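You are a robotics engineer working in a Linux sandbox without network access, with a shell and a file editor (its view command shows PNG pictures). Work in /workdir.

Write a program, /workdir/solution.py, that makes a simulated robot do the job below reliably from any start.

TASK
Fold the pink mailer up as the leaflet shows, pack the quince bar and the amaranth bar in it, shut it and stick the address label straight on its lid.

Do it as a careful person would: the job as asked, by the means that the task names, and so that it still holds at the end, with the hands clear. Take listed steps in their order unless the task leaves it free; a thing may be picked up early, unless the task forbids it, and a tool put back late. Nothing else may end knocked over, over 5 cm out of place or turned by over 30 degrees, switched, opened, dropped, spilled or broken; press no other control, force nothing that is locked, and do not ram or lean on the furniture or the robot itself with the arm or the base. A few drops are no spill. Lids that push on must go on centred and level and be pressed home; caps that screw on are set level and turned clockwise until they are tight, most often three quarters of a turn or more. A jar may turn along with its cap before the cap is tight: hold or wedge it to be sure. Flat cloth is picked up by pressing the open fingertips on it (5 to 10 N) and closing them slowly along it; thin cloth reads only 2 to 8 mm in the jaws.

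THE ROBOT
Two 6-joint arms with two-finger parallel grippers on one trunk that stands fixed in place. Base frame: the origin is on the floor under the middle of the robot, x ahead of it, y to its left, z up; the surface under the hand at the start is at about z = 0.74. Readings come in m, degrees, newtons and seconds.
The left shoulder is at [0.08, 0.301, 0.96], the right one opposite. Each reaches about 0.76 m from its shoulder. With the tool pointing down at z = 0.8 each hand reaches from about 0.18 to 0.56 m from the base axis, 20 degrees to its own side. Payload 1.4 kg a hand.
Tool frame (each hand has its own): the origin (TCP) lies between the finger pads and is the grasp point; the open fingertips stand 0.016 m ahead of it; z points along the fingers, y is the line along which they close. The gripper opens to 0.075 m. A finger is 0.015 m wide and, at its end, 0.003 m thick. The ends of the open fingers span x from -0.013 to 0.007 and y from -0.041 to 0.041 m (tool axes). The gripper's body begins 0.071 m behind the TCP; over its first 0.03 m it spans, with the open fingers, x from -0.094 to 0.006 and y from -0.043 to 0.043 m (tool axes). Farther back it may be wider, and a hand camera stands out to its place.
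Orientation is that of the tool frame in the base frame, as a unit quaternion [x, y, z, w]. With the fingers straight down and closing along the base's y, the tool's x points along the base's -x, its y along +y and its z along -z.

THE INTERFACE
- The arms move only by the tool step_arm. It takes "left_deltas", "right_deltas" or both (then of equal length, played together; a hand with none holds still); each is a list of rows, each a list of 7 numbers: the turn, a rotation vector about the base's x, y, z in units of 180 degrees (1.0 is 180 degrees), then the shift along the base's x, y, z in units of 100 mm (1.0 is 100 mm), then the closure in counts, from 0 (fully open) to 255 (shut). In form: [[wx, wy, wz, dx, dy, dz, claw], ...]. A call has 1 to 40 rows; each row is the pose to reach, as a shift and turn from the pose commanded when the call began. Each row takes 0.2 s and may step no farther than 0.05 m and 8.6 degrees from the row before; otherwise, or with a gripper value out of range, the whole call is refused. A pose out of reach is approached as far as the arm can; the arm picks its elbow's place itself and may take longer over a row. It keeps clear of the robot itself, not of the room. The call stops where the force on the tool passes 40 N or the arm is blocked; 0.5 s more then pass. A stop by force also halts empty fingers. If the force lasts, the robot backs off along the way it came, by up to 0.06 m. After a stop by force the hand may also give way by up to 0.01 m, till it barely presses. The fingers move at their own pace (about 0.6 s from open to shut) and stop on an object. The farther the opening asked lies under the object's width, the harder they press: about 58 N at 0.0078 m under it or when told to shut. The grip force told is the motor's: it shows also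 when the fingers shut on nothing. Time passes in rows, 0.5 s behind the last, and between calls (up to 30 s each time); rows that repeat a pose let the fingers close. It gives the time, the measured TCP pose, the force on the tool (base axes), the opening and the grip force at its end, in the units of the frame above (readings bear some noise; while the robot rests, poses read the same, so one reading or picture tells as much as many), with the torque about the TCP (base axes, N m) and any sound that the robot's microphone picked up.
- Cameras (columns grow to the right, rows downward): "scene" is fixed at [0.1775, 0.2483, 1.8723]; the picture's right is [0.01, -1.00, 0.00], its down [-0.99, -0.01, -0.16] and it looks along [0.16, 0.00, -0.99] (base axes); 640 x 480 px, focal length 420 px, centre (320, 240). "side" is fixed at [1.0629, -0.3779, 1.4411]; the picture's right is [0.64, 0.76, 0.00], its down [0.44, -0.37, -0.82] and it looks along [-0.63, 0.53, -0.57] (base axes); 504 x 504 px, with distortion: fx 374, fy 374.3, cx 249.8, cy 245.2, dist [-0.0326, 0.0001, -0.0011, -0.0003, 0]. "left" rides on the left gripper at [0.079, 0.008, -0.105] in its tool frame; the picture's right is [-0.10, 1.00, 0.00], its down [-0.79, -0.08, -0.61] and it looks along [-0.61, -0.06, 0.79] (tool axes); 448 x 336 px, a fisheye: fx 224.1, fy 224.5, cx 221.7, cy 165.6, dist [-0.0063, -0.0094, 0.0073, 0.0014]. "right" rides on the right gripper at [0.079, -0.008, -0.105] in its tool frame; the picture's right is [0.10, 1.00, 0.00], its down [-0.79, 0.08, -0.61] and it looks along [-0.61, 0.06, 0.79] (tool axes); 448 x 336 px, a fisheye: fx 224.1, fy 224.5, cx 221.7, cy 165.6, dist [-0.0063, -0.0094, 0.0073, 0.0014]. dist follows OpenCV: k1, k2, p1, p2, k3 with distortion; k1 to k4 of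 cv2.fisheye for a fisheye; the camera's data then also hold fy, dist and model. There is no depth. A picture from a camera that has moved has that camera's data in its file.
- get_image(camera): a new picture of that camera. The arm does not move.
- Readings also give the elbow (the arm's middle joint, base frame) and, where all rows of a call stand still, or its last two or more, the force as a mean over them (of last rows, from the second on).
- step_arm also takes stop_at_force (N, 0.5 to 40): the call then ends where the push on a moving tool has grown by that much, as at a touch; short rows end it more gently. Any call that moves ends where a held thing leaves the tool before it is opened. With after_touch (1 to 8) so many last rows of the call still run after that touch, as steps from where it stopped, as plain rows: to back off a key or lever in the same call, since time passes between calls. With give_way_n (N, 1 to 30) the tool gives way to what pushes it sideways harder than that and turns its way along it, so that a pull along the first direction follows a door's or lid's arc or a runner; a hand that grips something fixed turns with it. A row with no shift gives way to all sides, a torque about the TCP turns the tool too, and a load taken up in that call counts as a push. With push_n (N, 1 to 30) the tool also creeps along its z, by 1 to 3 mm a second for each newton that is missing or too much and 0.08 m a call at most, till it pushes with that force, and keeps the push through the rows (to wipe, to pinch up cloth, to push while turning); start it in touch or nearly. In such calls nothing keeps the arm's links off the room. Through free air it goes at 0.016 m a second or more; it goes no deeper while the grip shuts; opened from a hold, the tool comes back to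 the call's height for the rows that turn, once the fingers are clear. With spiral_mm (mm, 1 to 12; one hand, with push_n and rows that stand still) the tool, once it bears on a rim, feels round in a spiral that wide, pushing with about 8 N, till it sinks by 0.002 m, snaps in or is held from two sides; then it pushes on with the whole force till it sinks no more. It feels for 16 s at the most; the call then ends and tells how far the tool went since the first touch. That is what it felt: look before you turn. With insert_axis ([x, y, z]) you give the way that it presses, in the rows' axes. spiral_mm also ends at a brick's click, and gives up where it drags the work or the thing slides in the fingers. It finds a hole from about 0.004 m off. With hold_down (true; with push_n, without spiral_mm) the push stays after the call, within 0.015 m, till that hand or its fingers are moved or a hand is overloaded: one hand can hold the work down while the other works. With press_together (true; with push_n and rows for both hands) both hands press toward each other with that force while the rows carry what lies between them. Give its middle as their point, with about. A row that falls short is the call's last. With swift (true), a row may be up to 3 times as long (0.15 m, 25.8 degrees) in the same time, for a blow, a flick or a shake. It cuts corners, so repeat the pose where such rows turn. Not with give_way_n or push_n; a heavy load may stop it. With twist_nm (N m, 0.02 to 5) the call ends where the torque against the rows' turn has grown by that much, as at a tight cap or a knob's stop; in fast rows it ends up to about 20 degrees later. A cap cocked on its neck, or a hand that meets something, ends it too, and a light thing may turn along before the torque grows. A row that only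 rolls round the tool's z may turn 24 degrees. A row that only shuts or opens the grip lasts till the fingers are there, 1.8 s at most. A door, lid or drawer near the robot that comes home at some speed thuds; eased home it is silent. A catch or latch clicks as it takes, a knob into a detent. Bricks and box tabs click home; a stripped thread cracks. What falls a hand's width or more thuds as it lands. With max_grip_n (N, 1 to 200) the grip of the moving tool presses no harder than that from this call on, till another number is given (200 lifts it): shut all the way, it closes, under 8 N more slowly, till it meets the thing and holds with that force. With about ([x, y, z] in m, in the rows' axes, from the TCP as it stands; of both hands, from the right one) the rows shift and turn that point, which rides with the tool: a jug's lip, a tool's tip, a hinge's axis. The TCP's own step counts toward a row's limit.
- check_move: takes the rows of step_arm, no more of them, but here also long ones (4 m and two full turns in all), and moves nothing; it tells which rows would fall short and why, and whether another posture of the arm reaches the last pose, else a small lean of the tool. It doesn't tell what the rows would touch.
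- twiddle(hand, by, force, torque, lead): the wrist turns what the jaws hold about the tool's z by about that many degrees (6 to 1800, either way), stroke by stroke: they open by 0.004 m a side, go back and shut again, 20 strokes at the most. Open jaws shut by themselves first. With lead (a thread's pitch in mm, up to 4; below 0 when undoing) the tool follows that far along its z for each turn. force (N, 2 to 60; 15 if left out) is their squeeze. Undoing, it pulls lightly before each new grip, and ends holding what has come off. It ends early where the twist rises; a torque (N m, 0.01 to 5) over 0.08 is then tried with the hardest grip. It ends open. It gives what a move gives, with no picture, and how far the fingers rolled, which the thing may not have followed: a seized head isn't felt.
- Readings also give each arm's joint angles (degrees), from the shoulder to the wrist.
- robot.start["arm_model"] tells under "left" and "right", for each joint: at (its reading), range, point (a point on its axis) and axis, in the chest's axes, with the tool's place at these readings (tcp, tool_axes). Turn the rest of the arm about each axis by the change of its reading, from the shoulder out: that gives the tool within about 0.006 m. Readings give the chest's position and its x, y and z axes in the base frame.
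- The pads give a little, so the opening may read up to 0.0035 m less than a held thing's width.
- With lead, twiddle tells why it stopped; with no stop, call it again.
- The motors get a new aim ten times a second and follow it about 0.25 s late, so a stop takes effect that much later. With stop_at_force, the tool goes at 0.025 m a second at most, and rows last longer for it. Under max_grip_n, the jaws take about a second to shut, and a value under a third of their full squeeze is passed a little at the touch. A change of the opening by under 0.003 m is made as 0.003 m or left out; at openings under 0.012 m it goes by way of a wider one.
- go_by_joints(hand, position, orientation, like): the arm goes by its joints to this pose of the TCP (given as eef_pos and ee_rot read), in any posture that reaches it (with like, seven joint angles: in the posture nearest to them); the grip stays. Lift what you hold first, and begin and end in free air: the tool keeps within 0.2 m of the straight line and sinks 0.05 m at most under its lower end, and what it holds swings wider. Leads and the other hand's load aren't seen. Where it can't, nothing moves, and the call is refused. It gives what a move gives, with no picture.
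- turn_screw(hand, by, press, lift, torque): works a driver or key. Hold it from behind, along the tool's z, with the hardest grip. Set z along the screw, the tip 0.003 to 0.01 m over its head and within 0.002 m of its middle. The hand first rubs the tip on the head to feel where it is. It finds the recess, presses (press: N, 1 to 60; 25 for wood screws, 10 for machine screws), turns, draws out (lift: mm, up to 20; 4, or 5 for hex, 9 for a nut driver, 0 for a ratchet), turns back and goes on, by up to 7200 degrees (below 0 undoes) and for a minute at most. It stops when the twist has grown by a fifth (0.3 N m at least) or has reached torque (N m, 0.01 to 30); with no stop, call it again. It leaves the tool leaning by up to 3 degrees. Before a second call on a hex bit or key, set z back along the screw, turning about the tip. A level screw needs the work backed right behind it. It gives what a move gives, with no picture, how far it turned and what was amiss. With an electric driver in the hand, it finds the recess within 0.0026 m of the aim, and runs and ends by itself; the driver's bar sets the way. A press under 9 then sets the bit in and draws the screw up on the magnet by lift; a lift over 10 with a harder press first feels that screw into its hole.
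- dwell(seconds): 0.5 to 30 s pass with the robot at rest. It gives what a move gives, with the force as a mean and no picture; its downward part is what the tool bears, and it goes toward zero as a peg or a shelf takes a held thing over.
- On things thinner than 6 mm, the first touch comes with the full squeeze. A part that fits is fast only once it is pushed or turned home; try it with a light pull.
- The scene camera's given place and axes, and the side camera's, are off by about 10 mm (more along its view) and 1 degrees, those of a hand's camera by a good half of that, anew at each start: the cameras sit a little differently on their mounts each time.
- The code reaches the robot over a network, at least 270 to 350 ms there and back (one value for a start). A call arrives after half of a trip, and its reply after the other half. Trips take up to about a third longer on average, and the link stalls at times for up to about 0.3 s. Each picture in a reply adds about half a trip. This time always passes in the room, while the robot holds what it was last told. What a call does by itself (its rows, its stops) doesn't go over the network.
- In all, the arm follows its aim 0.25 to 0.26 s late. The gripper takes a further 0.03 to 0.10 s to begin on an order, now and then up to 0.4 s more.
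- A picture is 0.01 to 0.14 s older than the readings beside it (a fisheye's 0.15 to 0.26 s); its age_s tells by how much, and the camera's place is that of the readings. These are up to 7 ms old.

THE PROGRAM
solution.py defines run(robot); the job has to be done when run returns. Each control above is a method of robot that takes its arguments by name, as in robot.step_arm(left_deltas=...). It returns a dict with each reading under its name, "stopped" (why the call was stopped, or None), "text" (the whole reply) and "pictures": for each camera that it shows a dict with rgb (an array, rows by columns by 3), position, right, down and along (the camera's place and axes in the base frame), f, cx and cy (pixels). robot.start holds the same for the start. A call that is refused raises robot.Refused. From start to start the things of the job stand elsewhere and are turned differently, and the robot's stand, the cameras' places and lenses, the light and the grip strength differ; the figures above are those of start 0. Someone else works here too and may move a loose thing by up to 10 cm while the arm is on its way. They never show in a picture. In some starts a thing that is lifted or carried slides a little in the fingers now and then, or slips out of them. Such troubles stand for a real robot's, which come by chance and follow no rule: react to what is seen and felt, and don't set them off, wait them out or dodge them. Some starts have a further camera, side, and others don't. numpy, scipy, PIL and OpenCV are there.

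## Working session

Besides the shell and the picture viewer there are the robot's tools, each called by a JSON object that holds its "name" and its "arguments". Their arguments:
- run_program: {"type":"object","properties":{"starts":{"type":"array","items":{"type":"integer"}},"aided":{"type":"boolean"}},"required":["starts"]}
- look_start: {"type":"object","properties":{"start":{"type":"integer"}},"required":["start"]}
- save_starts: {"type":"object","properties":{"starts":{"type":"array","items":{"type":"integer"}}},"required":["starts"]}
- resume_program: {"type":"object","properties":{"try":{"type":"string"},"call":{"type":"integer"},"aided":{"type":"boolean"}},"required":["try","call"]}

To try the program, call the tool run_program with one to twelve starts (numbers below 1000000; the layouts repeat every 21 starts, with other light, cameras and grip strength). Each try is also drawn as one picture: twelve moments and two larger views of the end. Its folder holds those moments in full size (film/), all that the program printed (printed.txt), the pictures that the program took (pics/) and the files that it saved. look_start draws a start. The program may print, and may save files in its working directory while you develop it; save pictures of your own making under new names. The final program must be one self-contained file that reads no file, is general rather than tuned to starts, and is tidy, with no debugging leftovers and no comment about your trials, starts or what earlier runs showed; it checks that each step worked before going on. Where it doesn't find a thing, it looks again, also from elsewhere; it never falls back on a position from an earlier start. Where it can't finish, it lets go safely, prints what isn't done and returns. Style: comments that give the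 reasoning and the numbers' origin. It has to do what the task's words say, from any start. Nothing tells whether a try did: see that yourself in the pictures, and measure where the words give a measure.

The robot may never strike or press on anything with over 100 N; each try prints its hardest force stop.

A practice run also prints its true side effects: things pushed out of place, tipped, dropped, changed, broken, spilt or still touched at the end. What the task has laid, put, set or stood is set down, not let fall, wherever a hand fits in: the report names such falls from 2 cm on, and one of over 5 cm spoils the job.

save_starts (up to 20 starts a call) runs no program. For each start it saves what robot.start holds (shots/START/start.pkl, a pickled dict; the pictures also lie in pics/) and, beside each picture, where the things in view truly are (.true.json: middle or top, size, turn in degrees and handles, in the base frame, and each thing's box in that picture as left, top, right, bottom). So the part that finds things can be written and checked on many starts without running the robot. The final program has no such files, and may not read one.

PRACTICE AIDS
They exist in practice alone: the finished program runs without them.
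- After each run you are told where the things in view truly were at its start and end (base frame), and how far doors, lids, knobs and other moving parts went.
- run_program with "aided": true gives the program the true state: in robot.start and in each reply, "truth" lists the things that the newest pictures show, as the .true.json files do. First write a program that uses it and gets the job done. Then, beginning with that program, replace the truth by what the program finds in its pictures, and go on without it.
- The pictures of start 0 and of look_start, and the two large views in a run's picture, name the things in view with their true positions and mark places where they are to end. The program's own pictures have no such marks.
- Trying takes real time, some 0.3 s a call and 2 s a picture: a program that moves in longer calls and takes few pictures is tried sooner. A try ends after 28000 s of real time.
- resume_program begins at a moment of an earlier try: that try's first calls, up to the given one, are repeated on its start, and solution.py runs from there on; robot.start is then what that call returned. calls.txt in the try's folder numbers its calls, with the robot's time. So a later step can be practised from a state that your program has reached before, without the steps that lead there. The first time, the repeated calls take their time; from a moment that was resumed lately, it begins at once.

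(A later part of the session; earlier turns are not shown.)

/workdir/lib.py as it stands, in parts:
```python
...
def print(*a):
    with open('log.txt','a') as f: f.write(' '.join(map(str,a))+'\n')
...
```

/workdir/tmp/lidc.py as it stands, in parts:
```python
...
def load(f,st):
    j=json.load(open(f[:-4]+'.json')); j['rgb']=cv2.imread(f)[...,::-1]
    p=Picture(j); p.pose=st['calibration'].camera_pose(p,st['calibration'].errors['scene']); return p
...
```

```bash
cd /workdir; cat src/g_finish.py
```

```text
    # ------------------------------------------------------------------------------------- packing

    def pack(self, name):
        """Lays a bar along the box, in its middle: the wings and the tuck flap need the room around."""
        floor = CARD + sum(BARS[other][0] for other in self.packed)
        self.look({'lid': (0,)})
        bar = self.find_bar(name)
        x, y, _ = self.on_box(np.array([bar.x, bar.y, TABLE]))
        if abs(x) < 65 and abs(y) < 45:     # it is in already
            return self.packed.append(name)
        if not self.lies_aside(bar, 0.3):   # it has slipped from the fingers, or was moved
            self.carry(OUT_OF_THE_WAY)
            self.set_aside(name)
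        self.carry(FOR_PACKING)
        self.take_bar(name, self.set_aside(name, 0.3), True)
        way = self.round_lid() + [self.to(-40, -15, 110), self.to(0, -6, 90), self.to(0, -3, floor + 26)]
        # The bar is kept low for as long as may be, so that it has not far to fall.
        self.go(LEFT, self.shifted(LEFT, 0.032 * Z), speed=0.06)
        self.go(LEFT, self.to(-160, 140, 38, way[0].axes), *way, speed=0.12)
        self.go(LEFT, self.to(0, -3, floor + 6), speed=0.02)
        # At 54 mm the fingers are just off the bar, and still clear of the walls.
        self.go(LEFT, Aim(gap=54), STILL, *way[:-3:-1], STILL, speed=0.15, max_grip_n=200)
        seen = self.picture(LEFT).find_bar(name, self.at(0, 0), 0.05, floor)
        self.go(LEFT, *way[-3::-1], speed=0.18)
        self.park()
        if seen.score < 0.15:
            raise Trouble(f'the {name} is not in the mailer')
        self.packed.append(name)

    # -------------------------------------------------------------------------- leaflet 6 and 7: lid

    def turn_in_wing(self, hand):
        """Folds a wing over, with the second finger behind the lid, while the other hand holds the box."""
        side, other = SIGN[hand], OTHER[hand]
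        # The fingers widen at 43 degrees: leaning back by that much, they do not bend a folded wing out again.
        holding, axes = self.straddling(side, 0, 43), self.tilted(180, 60, 0, side)
        grip = self.to(-85 * side, -22, 55, holding)
        above = [self.to(-100 * side, -36, 125, holding, 40), self.to(-85 * side, -26, 84)]
        lid_back = lid_outside(np.clip(self.box['lid'], -5, 15), 50)[0][0]

        def against_wing(angle, force=0):
            radius, (c, s) = np.interp(angle, (110, 150), (44, 50)), cos_sin(angle)
            x, y = 77 + radius * c + 2 * s, lid_back - 2 - radius * s + 3 * c
            gap = max(lid_back - 0.5 - y, 0)        # the rear finger stays at the lid's back
            return self.to(side * x, y + gap / 2, 120, axes, gap, self.along(-side * s, -c) * force)

        self.move({other: self.swing(other, above[0]) + above[1:],
                   hand: self.swing(hand, self.to(185 * side, 20, 135, axes, 0))}, speed=0.2)
        self.pinch(other, grip, 8.6, -5 * Z)
        self.go(hand, self.to(175 * side, 72, 125), self.to(121 * side, 72, 120), speed=0.15)
        # Until the wing lies between the jaws, the wrist bears the push, and gives by some 20 mm.
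        for angles, force in ((span(0, 60, 10), 6), (span(70, 110, 10), 3), (span(118, 154), 0)):
            self.go(hand, *(against_wing(angle, force) for angle in angles), speed=0.04)
        self.wait(7)
        self.go(hand, *map(against_wing, span(154, 70, 12)), self.to(185 * side, 20, 135), speed=0.08)
        self.go(other, RELAX, Aim(gap=40), STILL, *above[::-1],
                self.to(-200 * side, -35, 155, self.straddling(side, 0, 12)), speed=0.12)
        self.park()

    def fold_wing(self, hand):
        wing = f'{hand} wing'
        for _ in range(4):
            self.look({'lid': (0, 12)})
            self.carry(FOR_LID)
            # From the front, a wing that is short of square stands out against the table.
            self.look_closely(hand, self.to(70 * SIGN[hand], -40, 190, self.tilted(90, 22, 270), OPEN),
                              {wing: (0, 40, 70, 90)})
            if self.box[wing] > 80:
                self.box[wing] = 90
                return
            self.turn_in_wing(hand)
        raise Trouble(f'the {wing} does not stay folded')

    def across(self, y, z, roll, force=0, gap=0):
        """The left fingertips at (y, z) on the lid's way, leaning `roll` degrees off it, pushing to the back."""
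        axes = rotation(self.along(roll, 0)) @ self.tilted(0, 30, 180)
        return self.to(28, y, z, axes, gap, self.along(0, force))

    def over_lid(self, aim):
        """The left hand's way in to an aim: from its own side, over the lid and its flap."""
        _, y, z = self.on_box(aim.tip)
        return [self.to(-150, y, z + 30, aim.axes, aim.gap), self.to(0, y, z + 30), aim]

    def crease_lid(self, lid, tuck):
        """A push on the tuck flap shuts the lid, and then bends the flap down over the front wall."""
        def on_tuck(lid, tuck, roll, off=4.5):
            return self.across(*lid_outside(lid, 44, tuck, off)[0], roll)

        self.box['tuck'] = 28
        way = self.over_lid(on_tuck(lid, tuck, 0, 30))
        self.go(LEFT, *self.swing(LEFT, way[0]), *way[1:], speed=0.18)
        self.go(LEFT, *(on_tuck(angle, tuck, 0) for angle in span(lid, 70)), on_tuck(84, tuck + 5, 15),
                on_tuck(90, 25, 30), speed=0.07)
        # The flap meets the wall at about 50 degrees.
        self.go(LEFT, on_tuck(90, 44, 35)._replace(push=self.along(0, 3, -3)), STILL, speed=0.04)
        self.wait(5)
        self.go(LEFT, on_tuck(90, 25, 30), on_tuck(70, 25, 15), on_tuck(45, 25, 0, 15), self.to(-150, -80, 205), speed=0.1)

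    def crease_tuck(self, lid, tuck):
        """Pushes the flap's edge toward the lid's hinge: folded to 130 degrees, it comes to rest at 77."""
        def on_edge(lid, tuck, force=0, beyond=0):
            # The edge lies 15 mm up the finger's tapering back, which the roll keeps square to the push.
            roll = np.interp(tuck, (30, 135), (8, 28))
            c, s = cos_sin(roll)
            y, z = lid_outside(lid, 61, tuck, 0)[0]
            return self.across(y + 15 * s - 10 * c + beyond, z - 15 * c - 10 * s, roll, force)

        way = self.over_lid(on_edge(lid, tuck, 0, -20))
        self.go(LEFT, *self.swing(LEFT, way[0]), *way[1:], speed=0.18)
        # A level start meets the edge at the right height, even if the hand is 10 mm short of it.
        self.go(LEFT, on_edge(lid, tuck, 3, 12), speed=0.03)
        for fold in span(tuck + 35, 132, 20):
            self.go(LEFT, on_edge(35, fold, 4), speed=0.03)
        self.wait(7)
        self.go(LEFT, on_edge(38, 105), on_edge(40, 75, 0, -15), speed=0.06)
        self.go(LEFT, self.shifted(LEFT, 0.06 * Z), self.to(-150, -80, 205), speed=0.15)

    def tuck_in(self, lid, tuck):
        """Pinched over its crease to 108 degrees or more, the flap's edge comes down inside the box."""
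        def fingers_at(front, rear, force=0):
            y, z = rear - front
            return self.across(*(front + rear) / 2, np.degrees(np.arctan2(z, y)), force, np.hypot(y, z))

        def on_both(lid, tuck, force, off=1.5, radius=42):
            # The rear finger leaves the lid 7 mm of room to rise, so that the edge passes over the front wall.
            return fingers_at(lid_outside(lid, radius, tuck, off)[0],
                              lid_outside(lid, 99.5 - radius, off=off + 7)[0], force)

        near = on_both(lid, tuck, 0, 17.5, 26)
        way = self.over_lid(near._replace(tip=near.tip - 0.045 * near.axes[:, 2]))
        self.go(LEFT, *self.swing(LEFT, way[0]), *way[1:], speed=0.18)
        self.go(LEFT, near, on_both(lid, tuck, 0, 5.5, 38), speed=0.06)
        for step in ((lid - 2, tuck + 18, 3), (38, 127, 4), (50, 127, 3), (63, 122, 2)):
            self.go(LEFT, on_both(*step), speed=0.03)
        self.go(LEFT, fingers_at(np.array([-62, 77]), lid_outside(64, 60, off=1.5)[0]),
                fingers_at(np.array([-72, 62]), lid_outside(80, 60, off=1.5)[0]), speed=0.03)
        self.go(LEFT, self.shifted(LEFT, 0.07 * Z), speed=0.05)

    def press_lid(self):
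        """Only the flap's friction keeps the lid shut, so its crease is given time to set."""
        self.go(LEFT, *self.swing(LEFT, self.to(0, -28, 140, self.tilted(0, 15, 180), 0)), speed=0.15)
        self.go(LEFT, self.to(0, -30, 95), self.to(0, -30, LID_TOP), speed=0.025, stop_at_force=30)
        self.go(LEFT, Aim(push=-14 * Z), STILL)
        self.wait(12)
        self.go(LEFT, self.to(0, -30, 82, push=ZERO), speed=0.02)
        self.go(LEFT, self.to(0, -30, 140), self.to(-110, -30, 170))

    def shut_lid(self):
        """Creases the lid and its tuck flap and steers the flap in, each as far as a look shows it is needed."""
        def guesses():
            return {'lid': (0, 20, 38, 55, 76)} | ({'tuck': (0, 25, 55, 88)} if 'tuck' in self.box else {})

        self.look(guesses())
        pushed = False
        for _ in range(8):
            # From above, a lid that has sprung up looks much like a shut one; from the side it does not.
            view = self.raised(RIGHT, self.to(190, 10, 130, self.tilted(180, 30, 270), 0), ZERO)
            self.go(RIGHT, *self.swing(RIGHT, view), STILL, speed=0.18)
            side_view = self.picture(RIGHT)
            self.look(guesses(), self.from_above(), side_view)
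            lid, tuck = self.box['lid'], self.box.get('tuck', 0)
            # A shut lid hides behind the far wall and reads 87 degrees; one that is ajar reads 81 at the most.
            if lid > 68 and fit_mailer([side_view], {**self.box, 'lid': 76, 'tuck': 92}, (*PLACE, 'lid'))['lid'] > 84:
                self.box.update(lid=90, tuck=90)
                return self.park()
            if pushed and lid < 28:         # the lid has not yielded: a wing catches on the top of its wall
                self.park()
                for hand in HANDS:
                    self.turn_in_wing(hand)
                pushed = False
                continue
            pushed = True
            # The right hand holds the box down by its right wall's top, leaning out of the wing's way.
            self.go(RIGHT, self.to(130, -20, 115, self.straddling(1, 32, 25)), self.to(100, 0, 80),
                    self.to(83.5, 0, 80), speed=0.12)
            self.go(RIGHT, self.to(83, 0, 73), Aim(push=-17 * Z), speed=0.02)
            if lid > 68:
                self.press_lid()
            elif lid < 28 or tuck < 16:
                self.crease_lid(lid, tuck)
            elif tuck < 62:
                self.crease_tuck(lid, tuck)
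            else:
                self.tuck_in(lid, tuck)
                self.press_lid()
            self.go(RIGHT, RELAX, self.to(130, 0, 115))
            self.park(LEFT)
        raise Trouble('the lid does not stay shut')

    # ------------------------------------------------------------------------------ leaflet 8: label

    @staticmethod
    def label_aim(label, pitch, camera_side, bend, gap, shift=ZERO):
        """The lower finger 17 mm under the label's free end, with that end bent up by `bend` degrees.

        The end stands out 24 mm over the feeder, and bends just behind its edge: at a third of the label.
        """
        into = toward(label.yaw)
        axes = lean(label.yaw, 90 - pitch, label.yaw + 90 * camera_side)
        upward = into * cos_sin(pitch)[1] + Z * cos_sin(pitch)[0]
        end = -13.3 * into + 26.7 * (Z * cos_sin(bend)[1] - into * cos_sin(bend)[0])
        tip = end + 17 * axes[:, 2] + gap / 2 * upward + shift
        return Aim(np.array([label.x, label.y, FEEDER_TOP]) + tip / 1000, axes, gap)

    @staticmethod
    def label_gap(pitch):
        """With the lower fingertip 14 mm under the feeder's top, the upper one passes 18 mm over it."""
        return min(32 / cos_sin(pitch)[0], OPEN)

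    def label_grip(self, label):
        """The flattest pitch of the fingers that the arm allows, and the side for the camera.

        Over 75 degrees, the upper finger would land on the feeder. The camera is better on the right,
        where the box need not be turned for it.
        """
        behind = -22 * toward(label.yaw)
        for pitch, side in sorted(itertools.product(range(40, 76, 5), (-1, 1)), key=lambda grip: grip[0] + 7 * grip[1]):
            aims = [self.label_aim(label, pitch, side, 0, self.label_gap(pitch), behind + up * Z) for up in (-4, 30, 70)]
            aims.append(self.label_aim(label, pitch, side, pitch, 0, -8 * toward(label.yaw)))
            if all(self.reachable(RIGHT, *aim[:2], 5) for aim in aims):
                return pitch, side
        raise Trouble('the label lies out of reach')

    def turn_box(self):
        """Turns the shut box some 25 degrees to the left, with a push at the front wall's right end."""
        axes = self.tilted(120, 25, 300)
        self.go(RIGHT, *self.swing(RIGHT, self.to(75, -80, 110, axes, 0)), self.to(75, -72, 25), speed=0.2)
        self.go(RIGHT, self.to(77, -50, 25), self.to(86, -8, 25), self.to(95, -30, 25), self.to(110, -50, 110), speed=0.05)
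        self.park()
        self.box['yaw'] += 22
        self.look()

    def peel_label(self, label):
        """Takes the label by its free end."""
        for _ in range(4):
            pitch, camera_side = self.label_grip(label)
            # Off to the side, the camera sees the whole label past the fingers.
            view = self.label_aim(label, pitch, camera_side, 0, 52, 55 * Z - 22 * toward(label.yaw))
            aside = view._replace(tip=view.tip - 0.035 * view.axes[:, 0])
            self.go(RIGHT, *self.swing(RIGHT, aside if self.reachable(RIGHT, *aside[:2], 2) else view), STILL, speed=0.2)
            seen = self.picture(RIGHT).find_label(label, 0.13, 30)
            if seen.score < 0.6:
                raise Trouble('the label is no longer where it was')
            settled = np.hypot(seen.x - label.x, seen.y - label.y) < 0.015 and abs(wrap(seen.yaw - label.yaw)) < 5
            label = seen
            if settled:
                break

        def aim(bend, gap, shift=ZERO):
            return self.label_aim(label, pitch, camera_side, bend, gap, shift)

        wide, behind, under = self.label_gap(pitch), -22 * toward(label.yaw), (17 * cos_sin(pitch)[1] - 14) * Z
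        self.go(RIGHT, aim(0, wide, behind + 45 * Z), aim(0, wide, behind + under), speed=0.12)
        self.go(RIGHT, aim(0, wide, under), STILL, speed=0.04)
        # The pad bends the end up till it lies along the fingers, which would else squeeze it out like a pip.
        # It stays put while the upper finger closes: slowly, as arm and gripper lag by different times.
        self.held_label = camera_side
        with suppress(Trouble):             # the glue has the finger by now, so a stop is no reason to let go
            self.go(RIGHT, *(aim(bend, wide) for bend in span(10, pitch)), STILL, STILL, aim(pitch, 0), speed=0.015)
        self.go(RIGHT, aim(pitch, 0), STILL, STILL, speed=0.03)
        back = -0.03 * self.aim[RIGHT].axes[:, 2]
        self.go(RIGHT, self.shifted(RIGHT, back), self.shifted(RIGHT, 1.5 * back + 0.09 * Z), STILL, speed=0.04)
        if self.picture(RIGHT).find_label(label, 0.02, 10).score > 0.75:
            self.held_label = None
            raise Trouble('the label has stayed on the feeder')

    def press_label(self, y):
        self.go(LEFT, RELAX, self.shifted(LEFT, 0.015 * Z), self.to(17, y, LID_TOP + 15), self.to(17, y, LID_TOP + 5))
        self.go(LEFT, self.to(17, y, LID_TOP), Aim(push=-6 * Z), STILL, speed=0.02)

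    def lay_label(self):
        """Lays the label across the lid, 17 mm right of its middle as the leaflet shows, and presses it on."""
        axes, far = self.tilted(90, 45, 90 + 90 * self.held_label), np.array([17, 40])

        def laying(slope, up=0):
            # Two thirds of the label (53 mm) sink flat about its far edge; 10 mm more stay along the fingers.
            c, s = cos_sin(slope)
            return self.to(far[0], far[1] - 53.3 * c - 7, LID_TOP + 53.3 * s + 7 + up, axes, 0)

        self.move({RIGHT: self.swing(RIGHT, laying(45, 45)),
                   LEFT: self.swing(LEFT, self.to(-110, 65, 160, self.tilted(-30, 38, 150), 0))}, speed=0.15)
        self.go(RIGHT, laying(45, 14))
        # The label lies a little differently in each grip. Resting on its edge, where no glue takes, it still slides.
        for _ in range(4):
            self.go(RIGHT, laying(25), STILL, STILL, speed=0.03)
            edge = self.picture('scene').find_label_edge((*self.at(17, 39)[:2], self.box['yaw'] + 90))
            off = self.on_box(np.array([edge.x, edge.y, TABLE]))[:2] - (17, 39)
            # A label of 22 pixels shows its turn to some 4 degrees, and worse where its outline is unclear.
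            # So only a plain turn is taken back, and only by two thirds.
            askew = wrap(edge.yaw - self.box['yaw'] - 90) * 2 / 3
            turned = abs(askew) > 5 and edge.score > 0.8 and abs(off[1]) < 8
            if edge.score < 0.5 or (abs(off) < (8, 3)).all() and not turned:
                break
            if turned:                      # as the hand turns it back, the edge swings aside by 1 mm a degree
                axes = rotation(-askew * np.sign(axes[2, 1]) * axes[:, 1]) @ axes
                off[0] += askew
            far = far - off
        self.go(RIGHT, *map(laying, span(25, 0)), STILL, speed=0.03)
        # The left hand holds the label down while the right one draws its finger off the glue.
        self.go(LEFT, self.to(7, 32, LID_TOP + 20))
        self.press_label(24)
        self.go(RIGHT, self.shifted(RIGHT, 0.002 * Z, gap=14), STILL, self.shifted(RIGHT, self.along(0, -0.03, 0.001)),
                speed=0.03)
        self.go(RIGHT, self.to(57, -75, 130), self.to(150, -60, 150))
        for y in (0, -18, -32, 34):
            self.press_label(y)
        self.go(LEFT, RELAX, self.shifted(LEFT, 0.03 * Z), self.to(-110, 0, 170), speed=0.12)
        self.park()

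    def stick_label(self):
        for _ in range(3):
            top = self.from_above()
            self.look({}, top)
            stuck = top.find_stuck_label((*self.at(17, 0)[:2], self.box['yaw'] + 90))
            if self.held_label is not None and stuck.score > 0.5:
                askew = abs(wrap(stuck.yaw - self.box['yaw'] - 90))
                if askew > 8:
                    print(f'The label sticks {askew:.0f} degrees askew.')
                return
            if self.held_label is None or self.overview().find_label(self.label, 0.15, 45).score > 0.78:
                self.find_label()
                if self.label_grip(self.label)[1] > 0 and self.box['yaw'] < -66:
                    self.turn_box()         # with its camera on the left, the wrist cannot roll far enough
                self.peel_label(self.label)
            self.lay_label()
        raise Trouble('the label is not on the lid')


def run(robot):
    job = Job(robot)
    steps = [('find the blank', job.survey), ('set the bars aside', job.clear_table),
             ('bring the blank within reach', job.bring_blank), ('start the folds', job.start_folds),
             ('raise the back wall', job.raise_back), ('raise the front wall', job.raise_front),
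             ('fold the ears', job.fold_ears)]
    steps += [(f'fold the {hand} side wall', partial(job.fold_side, hand)) for hand in HANDS]
    steps += [(f'pack the {name}', partial(job.pack, name)) for name in BARS]
    steps += [(f'fold the {hand} wing', partial(job.fold_wing, hand)) for hand in (RIGHT, LEFT)]
    steps += [('shut the lid', job.shut_lid), ('stick the label on', job.stick_label),
              ('check that the lid has stayed shut', job.shut_lid)]
    for number, (name, step) in enumerate(steps):
        if not job.attempt(name, step):
            print('Not done: ' + '; '.join(name for name, _ in steps[number:]))
            return
    print('The mailer is folded, packed, shut and labelled.')
```

```bash
cd /workdir; sed -n 113,175p runs/141_start1050/calls.txt; ls runs/141_start1050/pics | grep png | tr '\n' ' '; cat wrapper.py; cat tmp/heldm.py
```

```text
113 267.9 s step_arm
114 268.3 s get_image
115 269.3 s get_image
116 278.6 s step_arm
117 281.1 s step_arm
118 285.8 s step_arm
119 289.3 s step_arm
120 290.6 s step_arm
121 298.5 s dwell
122 302.8 s step_arm
123 306.1 s step_arm
124 310.3 s step_arm
125 310.7 s get_image
126 319.7 s step_arm
127 322.2 s step_arm
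128 326.7 s step_arm
129 330.2 s step_arm
130 331.5 s step_arm
131 339.5 s dwell
132 343.8 s step_arm
133 347.2 s step_arm
134 351.4 s step_arm
135 351.7 s get_image
136 360.8 s step_arm
137 363.3 s step_arm
138 368.0 s step_arm
139 371.5 s step_arm
140 372.9 s step_arm
141 380.8 s dwell
142 385.1 s step_arm
143 388.6 s step_arm
144 392.8 s step_arm
145 394.5 s step_arm
146 395.6 s step_arm
147 396.7 s step_arm
148 397.8 s go_by_joints
149 398.8 s go_by_joints
150 399.2 s get_image
151 408.5 s step_arm
152 411.0 s step_arm
153 415.5 s step_arm
154 419.0 s step_arm
155 420.3 s step_arm
156 428.1 s dwell
157 432.5 s step_arm
158 435.9 s step_arm
159 440.1 s step_arm
160 440.5 s get_image
161 449.7 s step_arm
162 452.2 s step_arm
163 456.7 s step_arm
164 460.2 s step_arm
165 461.5 s step_arm
166 469.4 s dwell
167 473.8 s step_arm
168 477.1 s step_arm
169 481.3 s step_arm
170 481.6 s get_image
171 490.8 s step_arm
172 493.3 s step_arm
173 497.8 s step_arm
174 501.4 s step_arm
175 502.6 s step_arm
000_left.png 000_right.png 000_scene.png 000_side.png 002_scene.png 003_scene.png 006_left.png 008_left.png 011_left.png 013_left.png 016_left.png 022_right.png 024_right.png 027_right.png 029_right.png 032_right.png 036_scene.png 037_scene.png 038_scene.png 039_scene.png 040_scene.png 041_scene.png 042_scene.png 043_scene.png 046_scene.png 053_scene.png 054_scene.png 057_scene.png 064_scene.png 065_scene.png 068_scene.png 074_scene.png 075_scene.png 076_scene.png 079_left.png 081_left.png 083_left.png 086_left.png 088_left.png 090_left.png 093_left.png 095_left.png 100_right.png 103_right.png 105_right.png 107_right.png 109_right.png 112_right.png 114_right.png 116_right.png 120_scene.png 121_scene.png 140_scene.png 141_scene.png 153_scene.png 165_scene.png 182_scene.png 193_scene.png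 204_scene.png 220_scene.png 231_scene.png 242_scene.png 258_scene.png 269_scene.png 280_scene.png 296_scene.png 306_scene.png 316_scene.png 332_scene.png 342_scene.png 352_scene.png """development wrapper"""
import sys, os, pickle, inspect, importlib, time, traceback
sys.path.insert(0,'/workdir')
import numpy as np, cv2
import main as M; importlib.reload(M)
import dev; importlib.reload(dev)
def run(robot): dev.run(robot)
import sys, glob, json, numpy as np, cv2, os, re
run=sys.argv[1]; rows=[]
def proj(j,p):
    d=np.array(p)-j['position']; return int(j['cx']+j['f']*(d@j['right'])/(d@j['along'])), int(j['cy']+j['f']*(d@j['down'])/(d@j['along']))
for d in sorted(glob.glob(f'runs/{run}_start*')):
    fs=sorted(glob.glob(d+'/pics/*_scene.png'))
    # held picture: the last scene picture followed by a gap of 17 numbers
    ns=[int(os.path.basename(f)[:3]) for f in fs]
    k=max(i for i in range(len(ns)-1) if ns[i+1]-ns[i]>=15)
    col=[]
    for f in (fs[k],fs[-1]):
        j=json.load(open(f[:-4]+'.json')); im=cv2.imread(f)
        u,v=proj(j,[0.39,0.06,0.82]); 
        im=cv2.copyMakeBorder(im,60,60,60,60,0); c=im[v+60-50:v+60+50,u+60-50:u+60+50]
        c=cv2.resize(c,None,fx=3,fy=3,interpolation=cv2.INTER_CUBIC); cv2.putText(c,d[-3:]+' '+os.path.basename(f)[:3],(3,15),0,0.5,(0,255,255),1); col.append(c)
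    rows.append(np.vstack(col))
cv2.imwrite('tmp/m.png',np.hstack(rows))
```

View /workdir/runs/141_start1050/film.png

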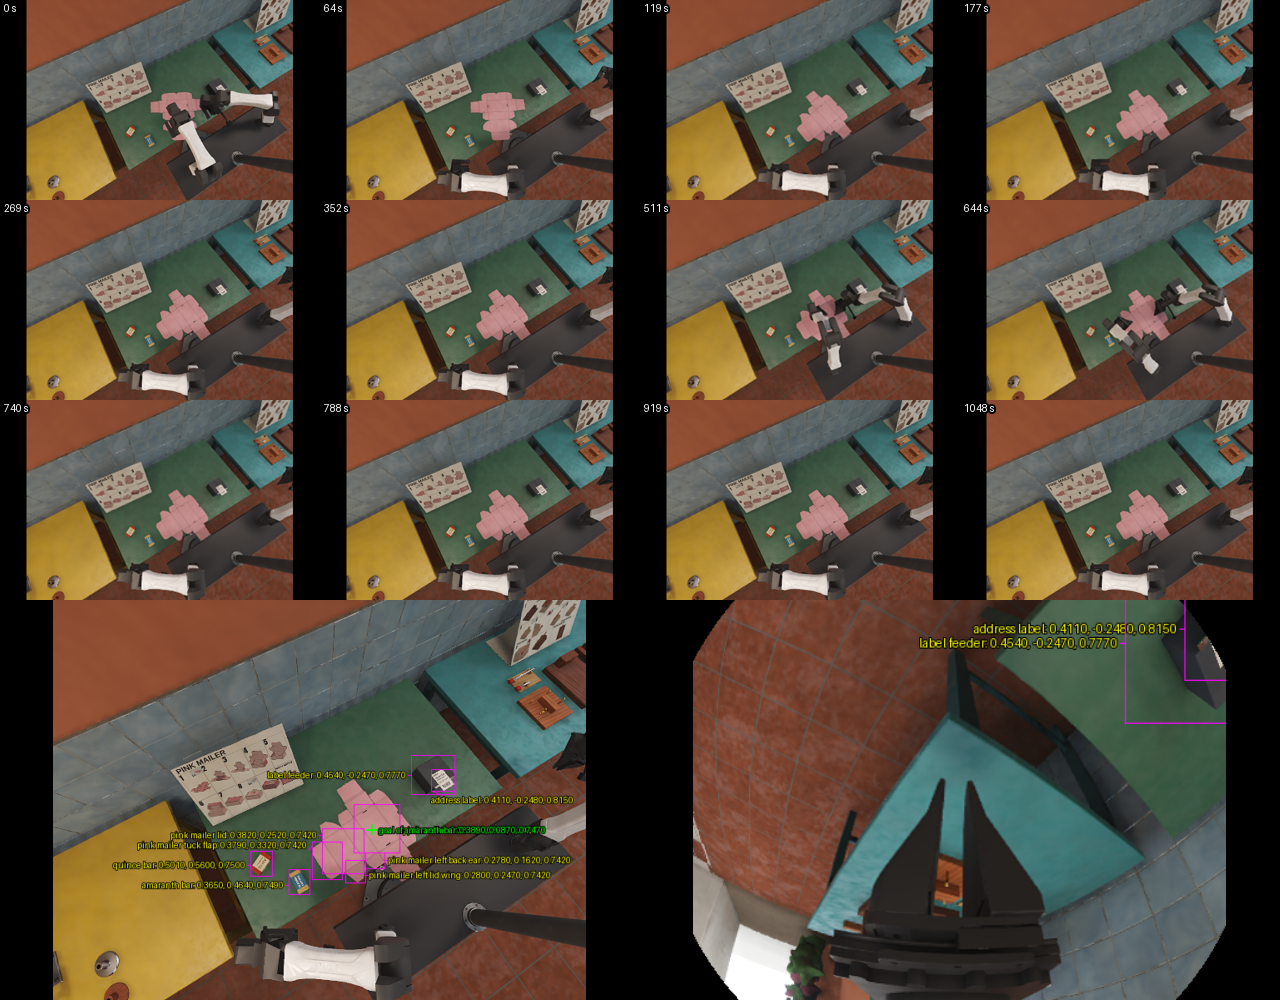

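```bash
cd /workdir; cat > tmp/zoom.py <<'E'
import sys, json, numpy as np, cv2
d=sys.argv[1]; p=[float(v) for v in sys.argv[2].split(',')]; r=int(sys.argv[3]); out=[]
for n in sys.argv[4:]:
    f=f'runs/{d}/pics/{n}_scene.png'; j=json.load(open(f[:-4]+'.json')); im=cv2.imread(f)
    q=np.array(p)-j['position']; u,v=int(j['cx']+j['f']*(q@j['right'])/(q@j['along'])), int(j['cy']+j['f']*(q@j['down'])/(q@j['along']))
    im=cv2.copyMakeBorder(im,r,r,r,r,0); c=im[v:v+2*r,u:u+2*r]
    c=cv2.resize(c,(480,480),interpolation=cv2.INTER_CUBIC); cv2.putText(c,n,(3,15),0,0.5,(0,255,255),1); out.append(c)
while len(out)%3: out.append(np.zeros_like(out[0]))
cv2.imwrite('tmp/m.png',np.vstack([np.hstack(out[i:i+3]) for i in range(0,len(out),3)]))
E
python3 tmp/zoom.py 141_start1050 0.385,0.13,0.74 95 121 140 153 165 182 352; cat dev.py
```

```text
"""logging around main.py: dev.log, pictures, job states for resume"""
import copy, sys, os, pickle, inspect, time, traceback, json, glob
import numpy as np, cv2, main as M
from main import *
CFG=json.load(open('/workdir/cfg.json'))
NAMES={'front wall':'front','back wall':'back','lid':'lid','tuck flap':'tuck'}
for h in HANDS: NAMES.update({f'{h} outer wall':f'{h} outer',f'{h} wall top':f'{h} top',f'{h} inner wall':f'{h} inner',f'{h} front ear':f'{h} front ear',f'{h} back ear':f'{h} back ear',f'{h} lid wing':f'{h} wing'})
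SHORT=lambda n: ''.join(w[0] for w in n.split()).upper() if ' ' in n else n
def where():
    return [(f.function,f.lineno) for f in inspect.stack(0) if f.filename.endswith('main.py') and f.function not in ('move','go','picture','wait','attempt','run','<lambda>','<listcomp>','<genexpr>')]
class Spy:
    def __init__(s,r):
        s.r=r; s.Refused=r.Refused; s.start=r.start; s.n=CFG.get('call',0); s.log=open('dev.log','w'); s.T={}; s.shown={}; s.t=r.start['time']; s.take(r.start); s.job=None
    def say(s,*a): print(*a,file=s.log,flush=True)
    def take(s,d):
        s.t=d.get('time',s.t)
        for t in d.get('truth') or []:
            n=t['name']
            if n=='pink mailer': s.T['box']=(round(t['centre'][0]*1000),round(t['centre'][1]*1000),round(t['yaw']))+((f"tilt{t['tilt']}",) if t.get('tilt') else ())
            elif n[12:] in NAMES: s.T[NAMES[n[12:]]]=round(t['now'])
            elif n in BARS or n=='address label': s.T[n.split()[0] if n in BARS else 'label']=tuple(round(c*1000) for c in t['centre'])+(round(t['yaw']),)+((f"tilt{t['tilt']}",) if t.get('tilt') else ())
    def changes(s):
        out=[]
        for k,v in s.T.items():
            o=s.shown.get(k)
            big=o is None or (abs(v-o)>2 if not isinstance(v,tuple) else len(v)!=len(o) or any(abs(a-b)>1 if not isinstance(a,str) else a!=b for a,b in zip(v,o)))
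            if big:
                if not(o is None and v==0): out.append(f'{SHORT(k)}={v}'.replace(' ',''))
                s.shown[k]=v
        return ' '.join(out)
    def __getattr__(s,name):
        def call(**kw):
            w=where(); tag='<'.join(f'{a}:{b}' if i==0 else a for i,(a,b) in enumerate(w[:2]))
            try: d=getattr(s.r,name)(**kw)
            except s.Refused as e: s.say('REFUSED',tag,e); raise
            s.n+=1; s.take(d); x=[]
            if name=='step_arm':
                for h in HANDS:
                    if h+'_deltas' in kw:
                        j=s.job; old=j.reply; j.reply=d; p=j.tip(h); j.reply=old
                        x.append(h[0].upper()+str(np.round(j.on_box(p) if j.box else p*1000).astype(int).tolist()).replace(' ','')+f"w{d[h+'_width']*1000:.0f}f{np.linalg.norm(d[h+'_wrist_force']):.0f}"+(f"z{d[h+'_wrist_force'][2]:.0f}" if 'lift_side' in tag else ''))
                    elif s.job.aim[h].push.any(): x.append(f"({h[0]}f{np.linalg.norm(d[h+'_wrist_force']):.0f})") # other hand force
            elif name=='get_image': x.append(kw['camera'])
            if d.get('stopped'): x.append('STOP '+str(d['stopped']))
            if d.get('heard'): x.append('HEARD '+str(d['heard']))
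            if 'out of reach' in d['text']: x.append('REACH')
            s.say(s.n,f'{s.t:.0f}s',tag,*x,s.changes())
            if name=='get_image' and CFG.get('keep',True): s.last=d['pictures'][kw['camera']]
            return d
        return call
_fh=Picture.__dict__.get("_orig") or Picture.find_label_edge; Picture._orig=_fh
def fh(p,*a):
    r=_fh(p,*a); j=SPY[0].job; T=SPY[0].T; l=T.get('label',(0,0,0,0)); b=T.get('box',(round(j.box['x']*1000),round(j.box['y']*1000),round(j.box['yaw']))); c,s=cos_sin(b[2]); d=np.subtract(l[:2],b[:2])
    SPY[0].say('   held',np.round(j.on_box(np.array([r.x,r.y,TABLE]))[:2]).tolist(),round(float(wrap(r.yaw-j.box['yaw']-90)),1),round(r.score,2),'true mid',[round(d@(c,s)),round(d@(-s,c)),l[2]-740,l[3]-b[2],*l[4:]]); return r
Picture.find_label_edge=fh; SPY=[None]
_mf=Picture.__dict__.get("_mf") or Picture.misfit; Picture._mf=_mf
def mf(p,*a):
    r=_mf(p,*a)
    if sys._getframe(1).f_code.co_name=='lift_side_flap': SPY[0].say('   misfit',round(float(r),3))
    return r
Picture.misfit=mf
_fm=getattr(M.fit_mailer,'orig',M.fit_mailer)
def fm(*a):
    r=_fm(*a)
    if sys._getframe(1).f_code.co_name=='lift_side_flap': SPY[0].say('   refit',[round(a[1][k]*m,1) for k,m in zip(PLACE,(1000,1000,1))],'->',[round(float(r[k]*m),1) for k,m in zip(PLACE,(1000,1000,1))],'true',SPY[0].T.get('box'))
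    return r
fm.orig=_fm; M.fit_mailer=fm
class Dev(Job):
    def look(s,guesses=None,*k):
        super().look(guesses,*k); P=None; r=s.robot; T=r.T
        if CFG.get('off') and k: s.box.update(zip('xy',s.at(*CFG['off'])))
        r.say('   look',{SHORT(k):round(v*1000) if k in 'xy' else round(v) for k,v in s.box.items() if k in PLACE or k in (guesses or {})},'true',T.get('box'),{SHORT(k):T.get(k) for k in guesses or {}}); return P
    def calibrate(s,n):
        super().calibrate(n); r=s.robot
        r.say('   calibrated',[round(float(s.box[k]*m),1) for k,m in zip(PLACE,(1000,1000,1))],'true',r.T.get('box'),'views',len(s.calibration.views))
    def search(s,what,*a):
        f=super().search(what,*a); s.robot.say('   found',what,np.round(np.multiply(f,(1000,1000,1,100))).tolist()); return f
    def see_bar(s,name,pic,near=(0.45,0.25),reach=0.45):
        f=super().see_bar(name,pic,near,reach)
        if reach<0.4: s.robot.say('   sees',reach,np.round(np.multiply(f,(1000,1000,1,100))).tolist())
        if reach==0.04 and CFG.get('blind')==s.robot.n: return near
        return f
    def feel_table(s,*a):
        r=super().feel_table(*a); s.robot.say('   level',a[0],round(r,1)); return r
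    def back_off(s):
        s.robot.say('   BACK OFF'); super().back_off()
    def attempt(s,name,step,tries=6):
        r=s.robot
        if s.skip and not name.startswith(s.skip): return True
        if s.until: return False
        s.skip=None
        st={k:v for k,v in s.__dict__.items() if k not in ('robot','reply','skip','until')}
        st['calibration']=copy.copy(s.calibration)
        if not name.startswith(('find','set the','bring')): st['calibration'].views=[]
        pickle.dump(st,open(f'state_{r.n}.pkl','wb')); r.say(f'== {name} (call {r.n})'); t=time.process_time()
        def logged():
            try: step()
            except Trouble as e: r.say('   TROUBLE',e,where()[:1],traceback.extract_tb(e.__traceback__)[-1].lineno); raise
        ok=super().attempt(name,logged,CFG.get('tries',tries))
        s.until=bool(CFG.get('until')) and name.startswith(CFG['until'])
        return ok
def run(robot):
    spy=Spy(robot); SPY[0]=spy
    def make(r):
        j=Dev(spy); spy.job=j; j.skip=CFG.get('step'); j.until=False
        if CFG.get('try'):
            j.__dict__.update(pickle.load(open(f"/workdir/runs/{CFG['try']}/state_{CFG['call']}.pkl",'rb')))
        j.box.update(CFG.get('box',{})); return j
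    M.Job=make
    try:
        if CFG.get('exp'):
            import importlib, exp; importlib.reload(exp); getattr(exp,CFG['exp'])(make(spy))
        else: M.run(spy)
    except Exception: spy.say(traceback.format_exc()); raise
    finally: M.Job=Job
```

View /workdir/tmp/m.png

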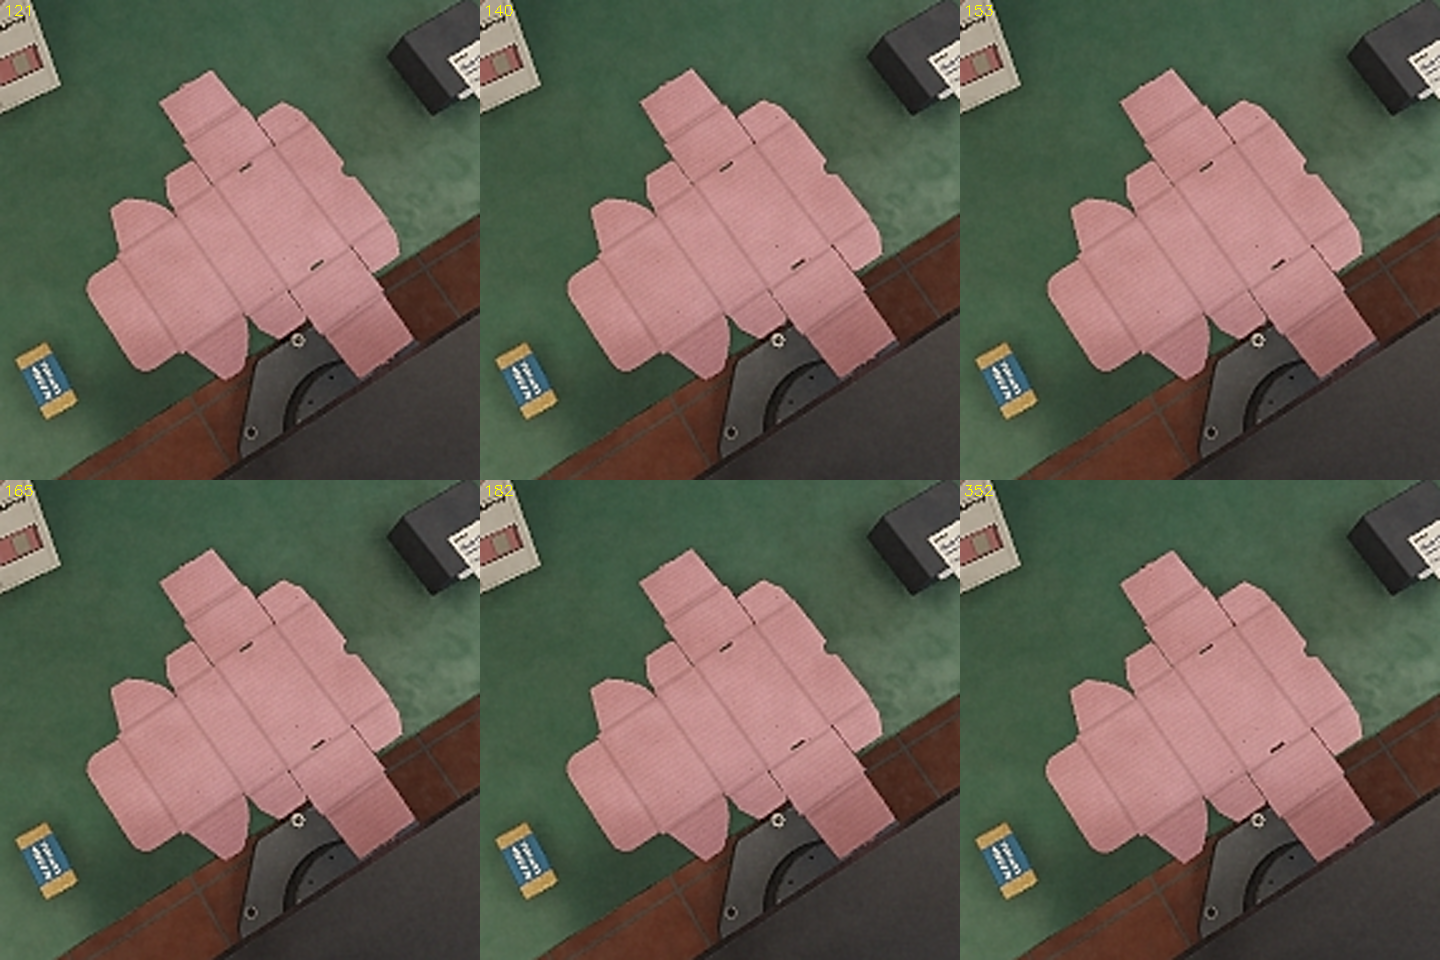

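```bash
cd /workdir; cp wrapper.py solution.py; echo '{"until":"raise the back","tries":1}' > cfg.json; python3 tmp/heldm.py 141; python3 - <<'E'
import cv2, numpy as np
m=cv2.imread('tmp/m.png'); w=m.shape[1]//2
cv2.imwrite('tmp/m.png',np.vstack([m[:,:w],m[:,w:]])); print(m.shape)
E
```

```text
(600, 3600, 3)
```

View /workdir/tmp/m.png

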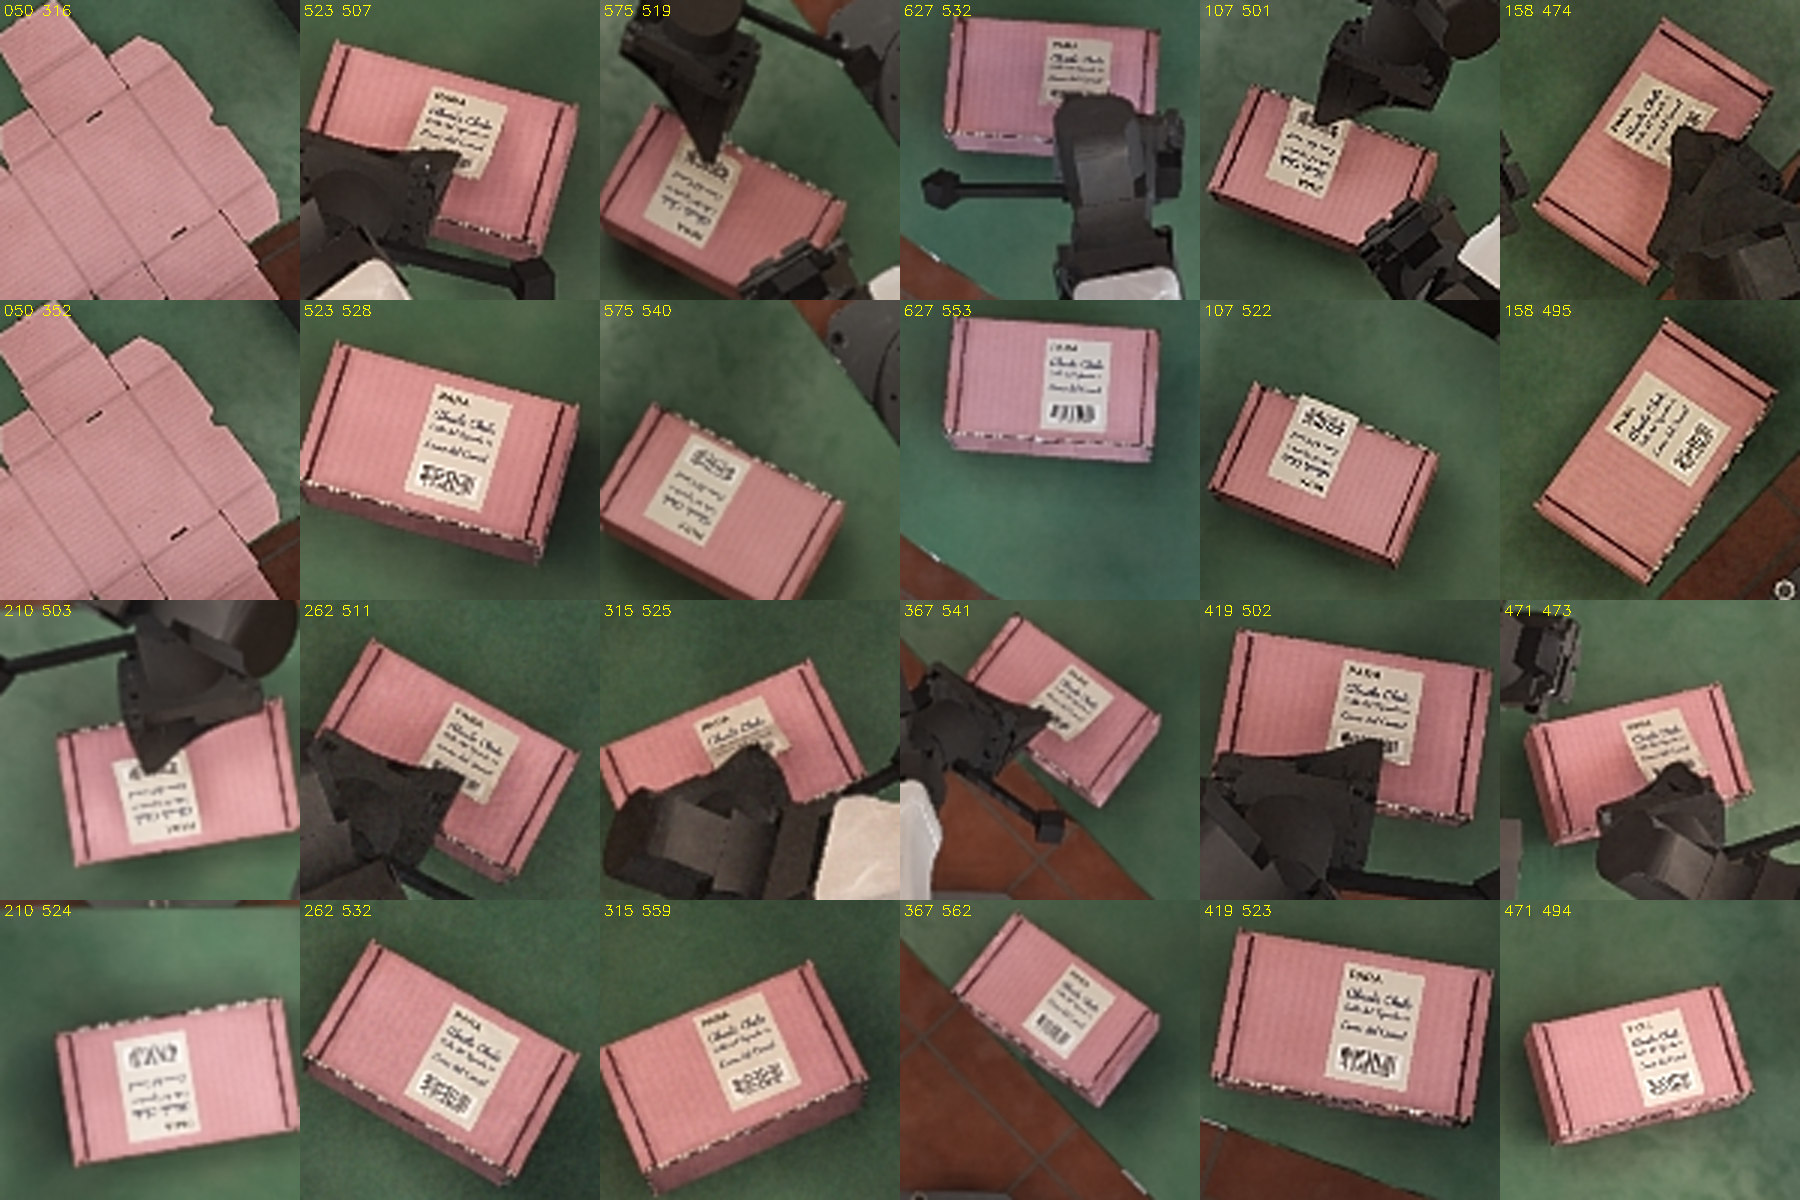

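{"name": "run_program", "arguments": {"starts": [1050], "aided": true}}

```text
start 1050: the program ran to its end; ended at 400 s after 149 calls; force stops 0; side effects: none; picture: runs/142_start1050/film.png
truly, at the start (base frame, m): pink mailer middle [0.494, 0.119, 0.741], turned 63.0 degrees; quince bar middle [0.501, 0.56, 0.75], turned 117.0 degrees; pink mailer inside top [0.49, 0.121, 0.743], turned 63.0 degrees; amaranth bar middle [0.365, 0.464, 0.749], turned -1.0 degrees; address label middle [0.411, -0.248, 0.815], turned -89.0 degrees; pink mailer left lid wing middle [0.297, 0.105, 0.741], turned to 0.0 degrees (shut 90.0, open 0.0); pink mailer left back ear middle [0.37, 0.062, 0.741], turned to 0.0 degrees (shut 90.0, open 0.0); pink mailer left inner wall middle [0.404, -0.056, 0.741], turned to -0.0 degrees (shut 90.0, open 0.0); pink mailer left wall top middle [0.421, -0.023, 0.741], turned to -0.0 degrees (shut 90.0, open 0.0); pink mailer left outer wall middle [0.438, 0.01, 0.741], turned to -0.0 degrees (shut 90.0, open 0.0); pink mailer tuck flap middle [0.271, 0.233, 0.741], turned to -0.0 degrees (shut 90.0, open 0.0); pink mailer lid middle [0.343, 0.196, 0.741], turned to -0.0 degrees (shut 90.0, open 0.0); pink mailer right lid wing middle [0.39, 0.287, 0.741], turned to 0.0 degrees (shut 90.0, open 0.0); pink mailer back wall middle [0.417, 0.158, 0.741], turned to -0.0 degrees (shut 90.0, open 0.0); pink mailer left front ear middle [0.519, -0.015, 0.741], turned to -0.0 degrees (shut 90.0, open 0.0); pink mailer right back ear middle [0.468, 0.253, 0.741], turned to 0.0 degrees (shut 90.0, open 0.0)
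truly, at the end (base frame, m): pink mailer middle [0.393, 0.081, 0.745], turned 3.0 degrees; quince bar middle [0.501, 0.56, 0.75], turned 117.0 degrees; pink mailer inside top [0.392, 0.085, 0.746], turned 3.0 degrees; amaranth bar middle [0.365, 0.464, 0.749], turned -1.0 degrees; address label middle [0.411, -0.248, 0.815], turned -89.0 degrees; pink mailer tuck flap middle [0.381, 0.33, 0.742], turned to 0.2 degrees (shut 90.0, open 0.0); pink mailer left lid wing middle [0.283, 0.244, 0.742], turned to 0.4 degrees (shut 90.0, open 0.0); pink mailer lid middle [0.384, 0.25, 0.742], turned to -0.1 degrees (shut 90.0, open 0.0); label feeder middle [0.454, -0.247, 0.777], turned -89.0 degrees; pink mailer left back ear middle [0.281, 0.159, 0.742], turned to 0.4 degrees (shut 90.0, open 0.0)
truly, parts that move: pink mailer left lid wing turns from 90 (shut) to 0 (open) degrees: 0 at the start, 0 to 0.5 on the way, 0.4 at the end; pink mailer left back ear turns from 90 (shut) to 0 (open) degrees: 0 at the start, 0 to 0.4 on the way, 0.4 at the end; pink mailer left inner wall turns from 90 (shut) to 0 (open) degrees: -0 at the start, -0 to -0 on the way, -0 at the end; pink mailer left wall top turns from 90 (shut) to 0 (open) degrees: -0 at the start, -0 to 0.7 on the way, 0.4 at the end; pink mailer left outer wall turns from 90 (shut) to 0 (open) degrees: -0 at the start, -0.1 to 0.3 on the way, 0.2 at the end; pink mailer tuck flap turns from 90 (shut) to 0 (open) degrees: -0 at the start, -0 to 0.2 on the way, 0.2 at the end; pink mailer lid turns from 90 (shut) to 0 (open) degrees: -0 at the start, -0.2 to 0.1 on the way, -0.1 at the end; pink mailer right lid wing turns from 90 (shut) to 0 (open) degrees: 0 at the start, 0 to 0.3 on the way, 0.3 at the end
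Trouble while trying to raise the back wall: the back wall does not stand
Not done: raise the back wall; raise the front wall; fold the ears; fold the left side wall; fold the right side wall; pack the quince bar; pack the amaranth bar; fold the right wing; fold the left wing; shut the lid; stick the label on; check that the lid has stayed shut
```

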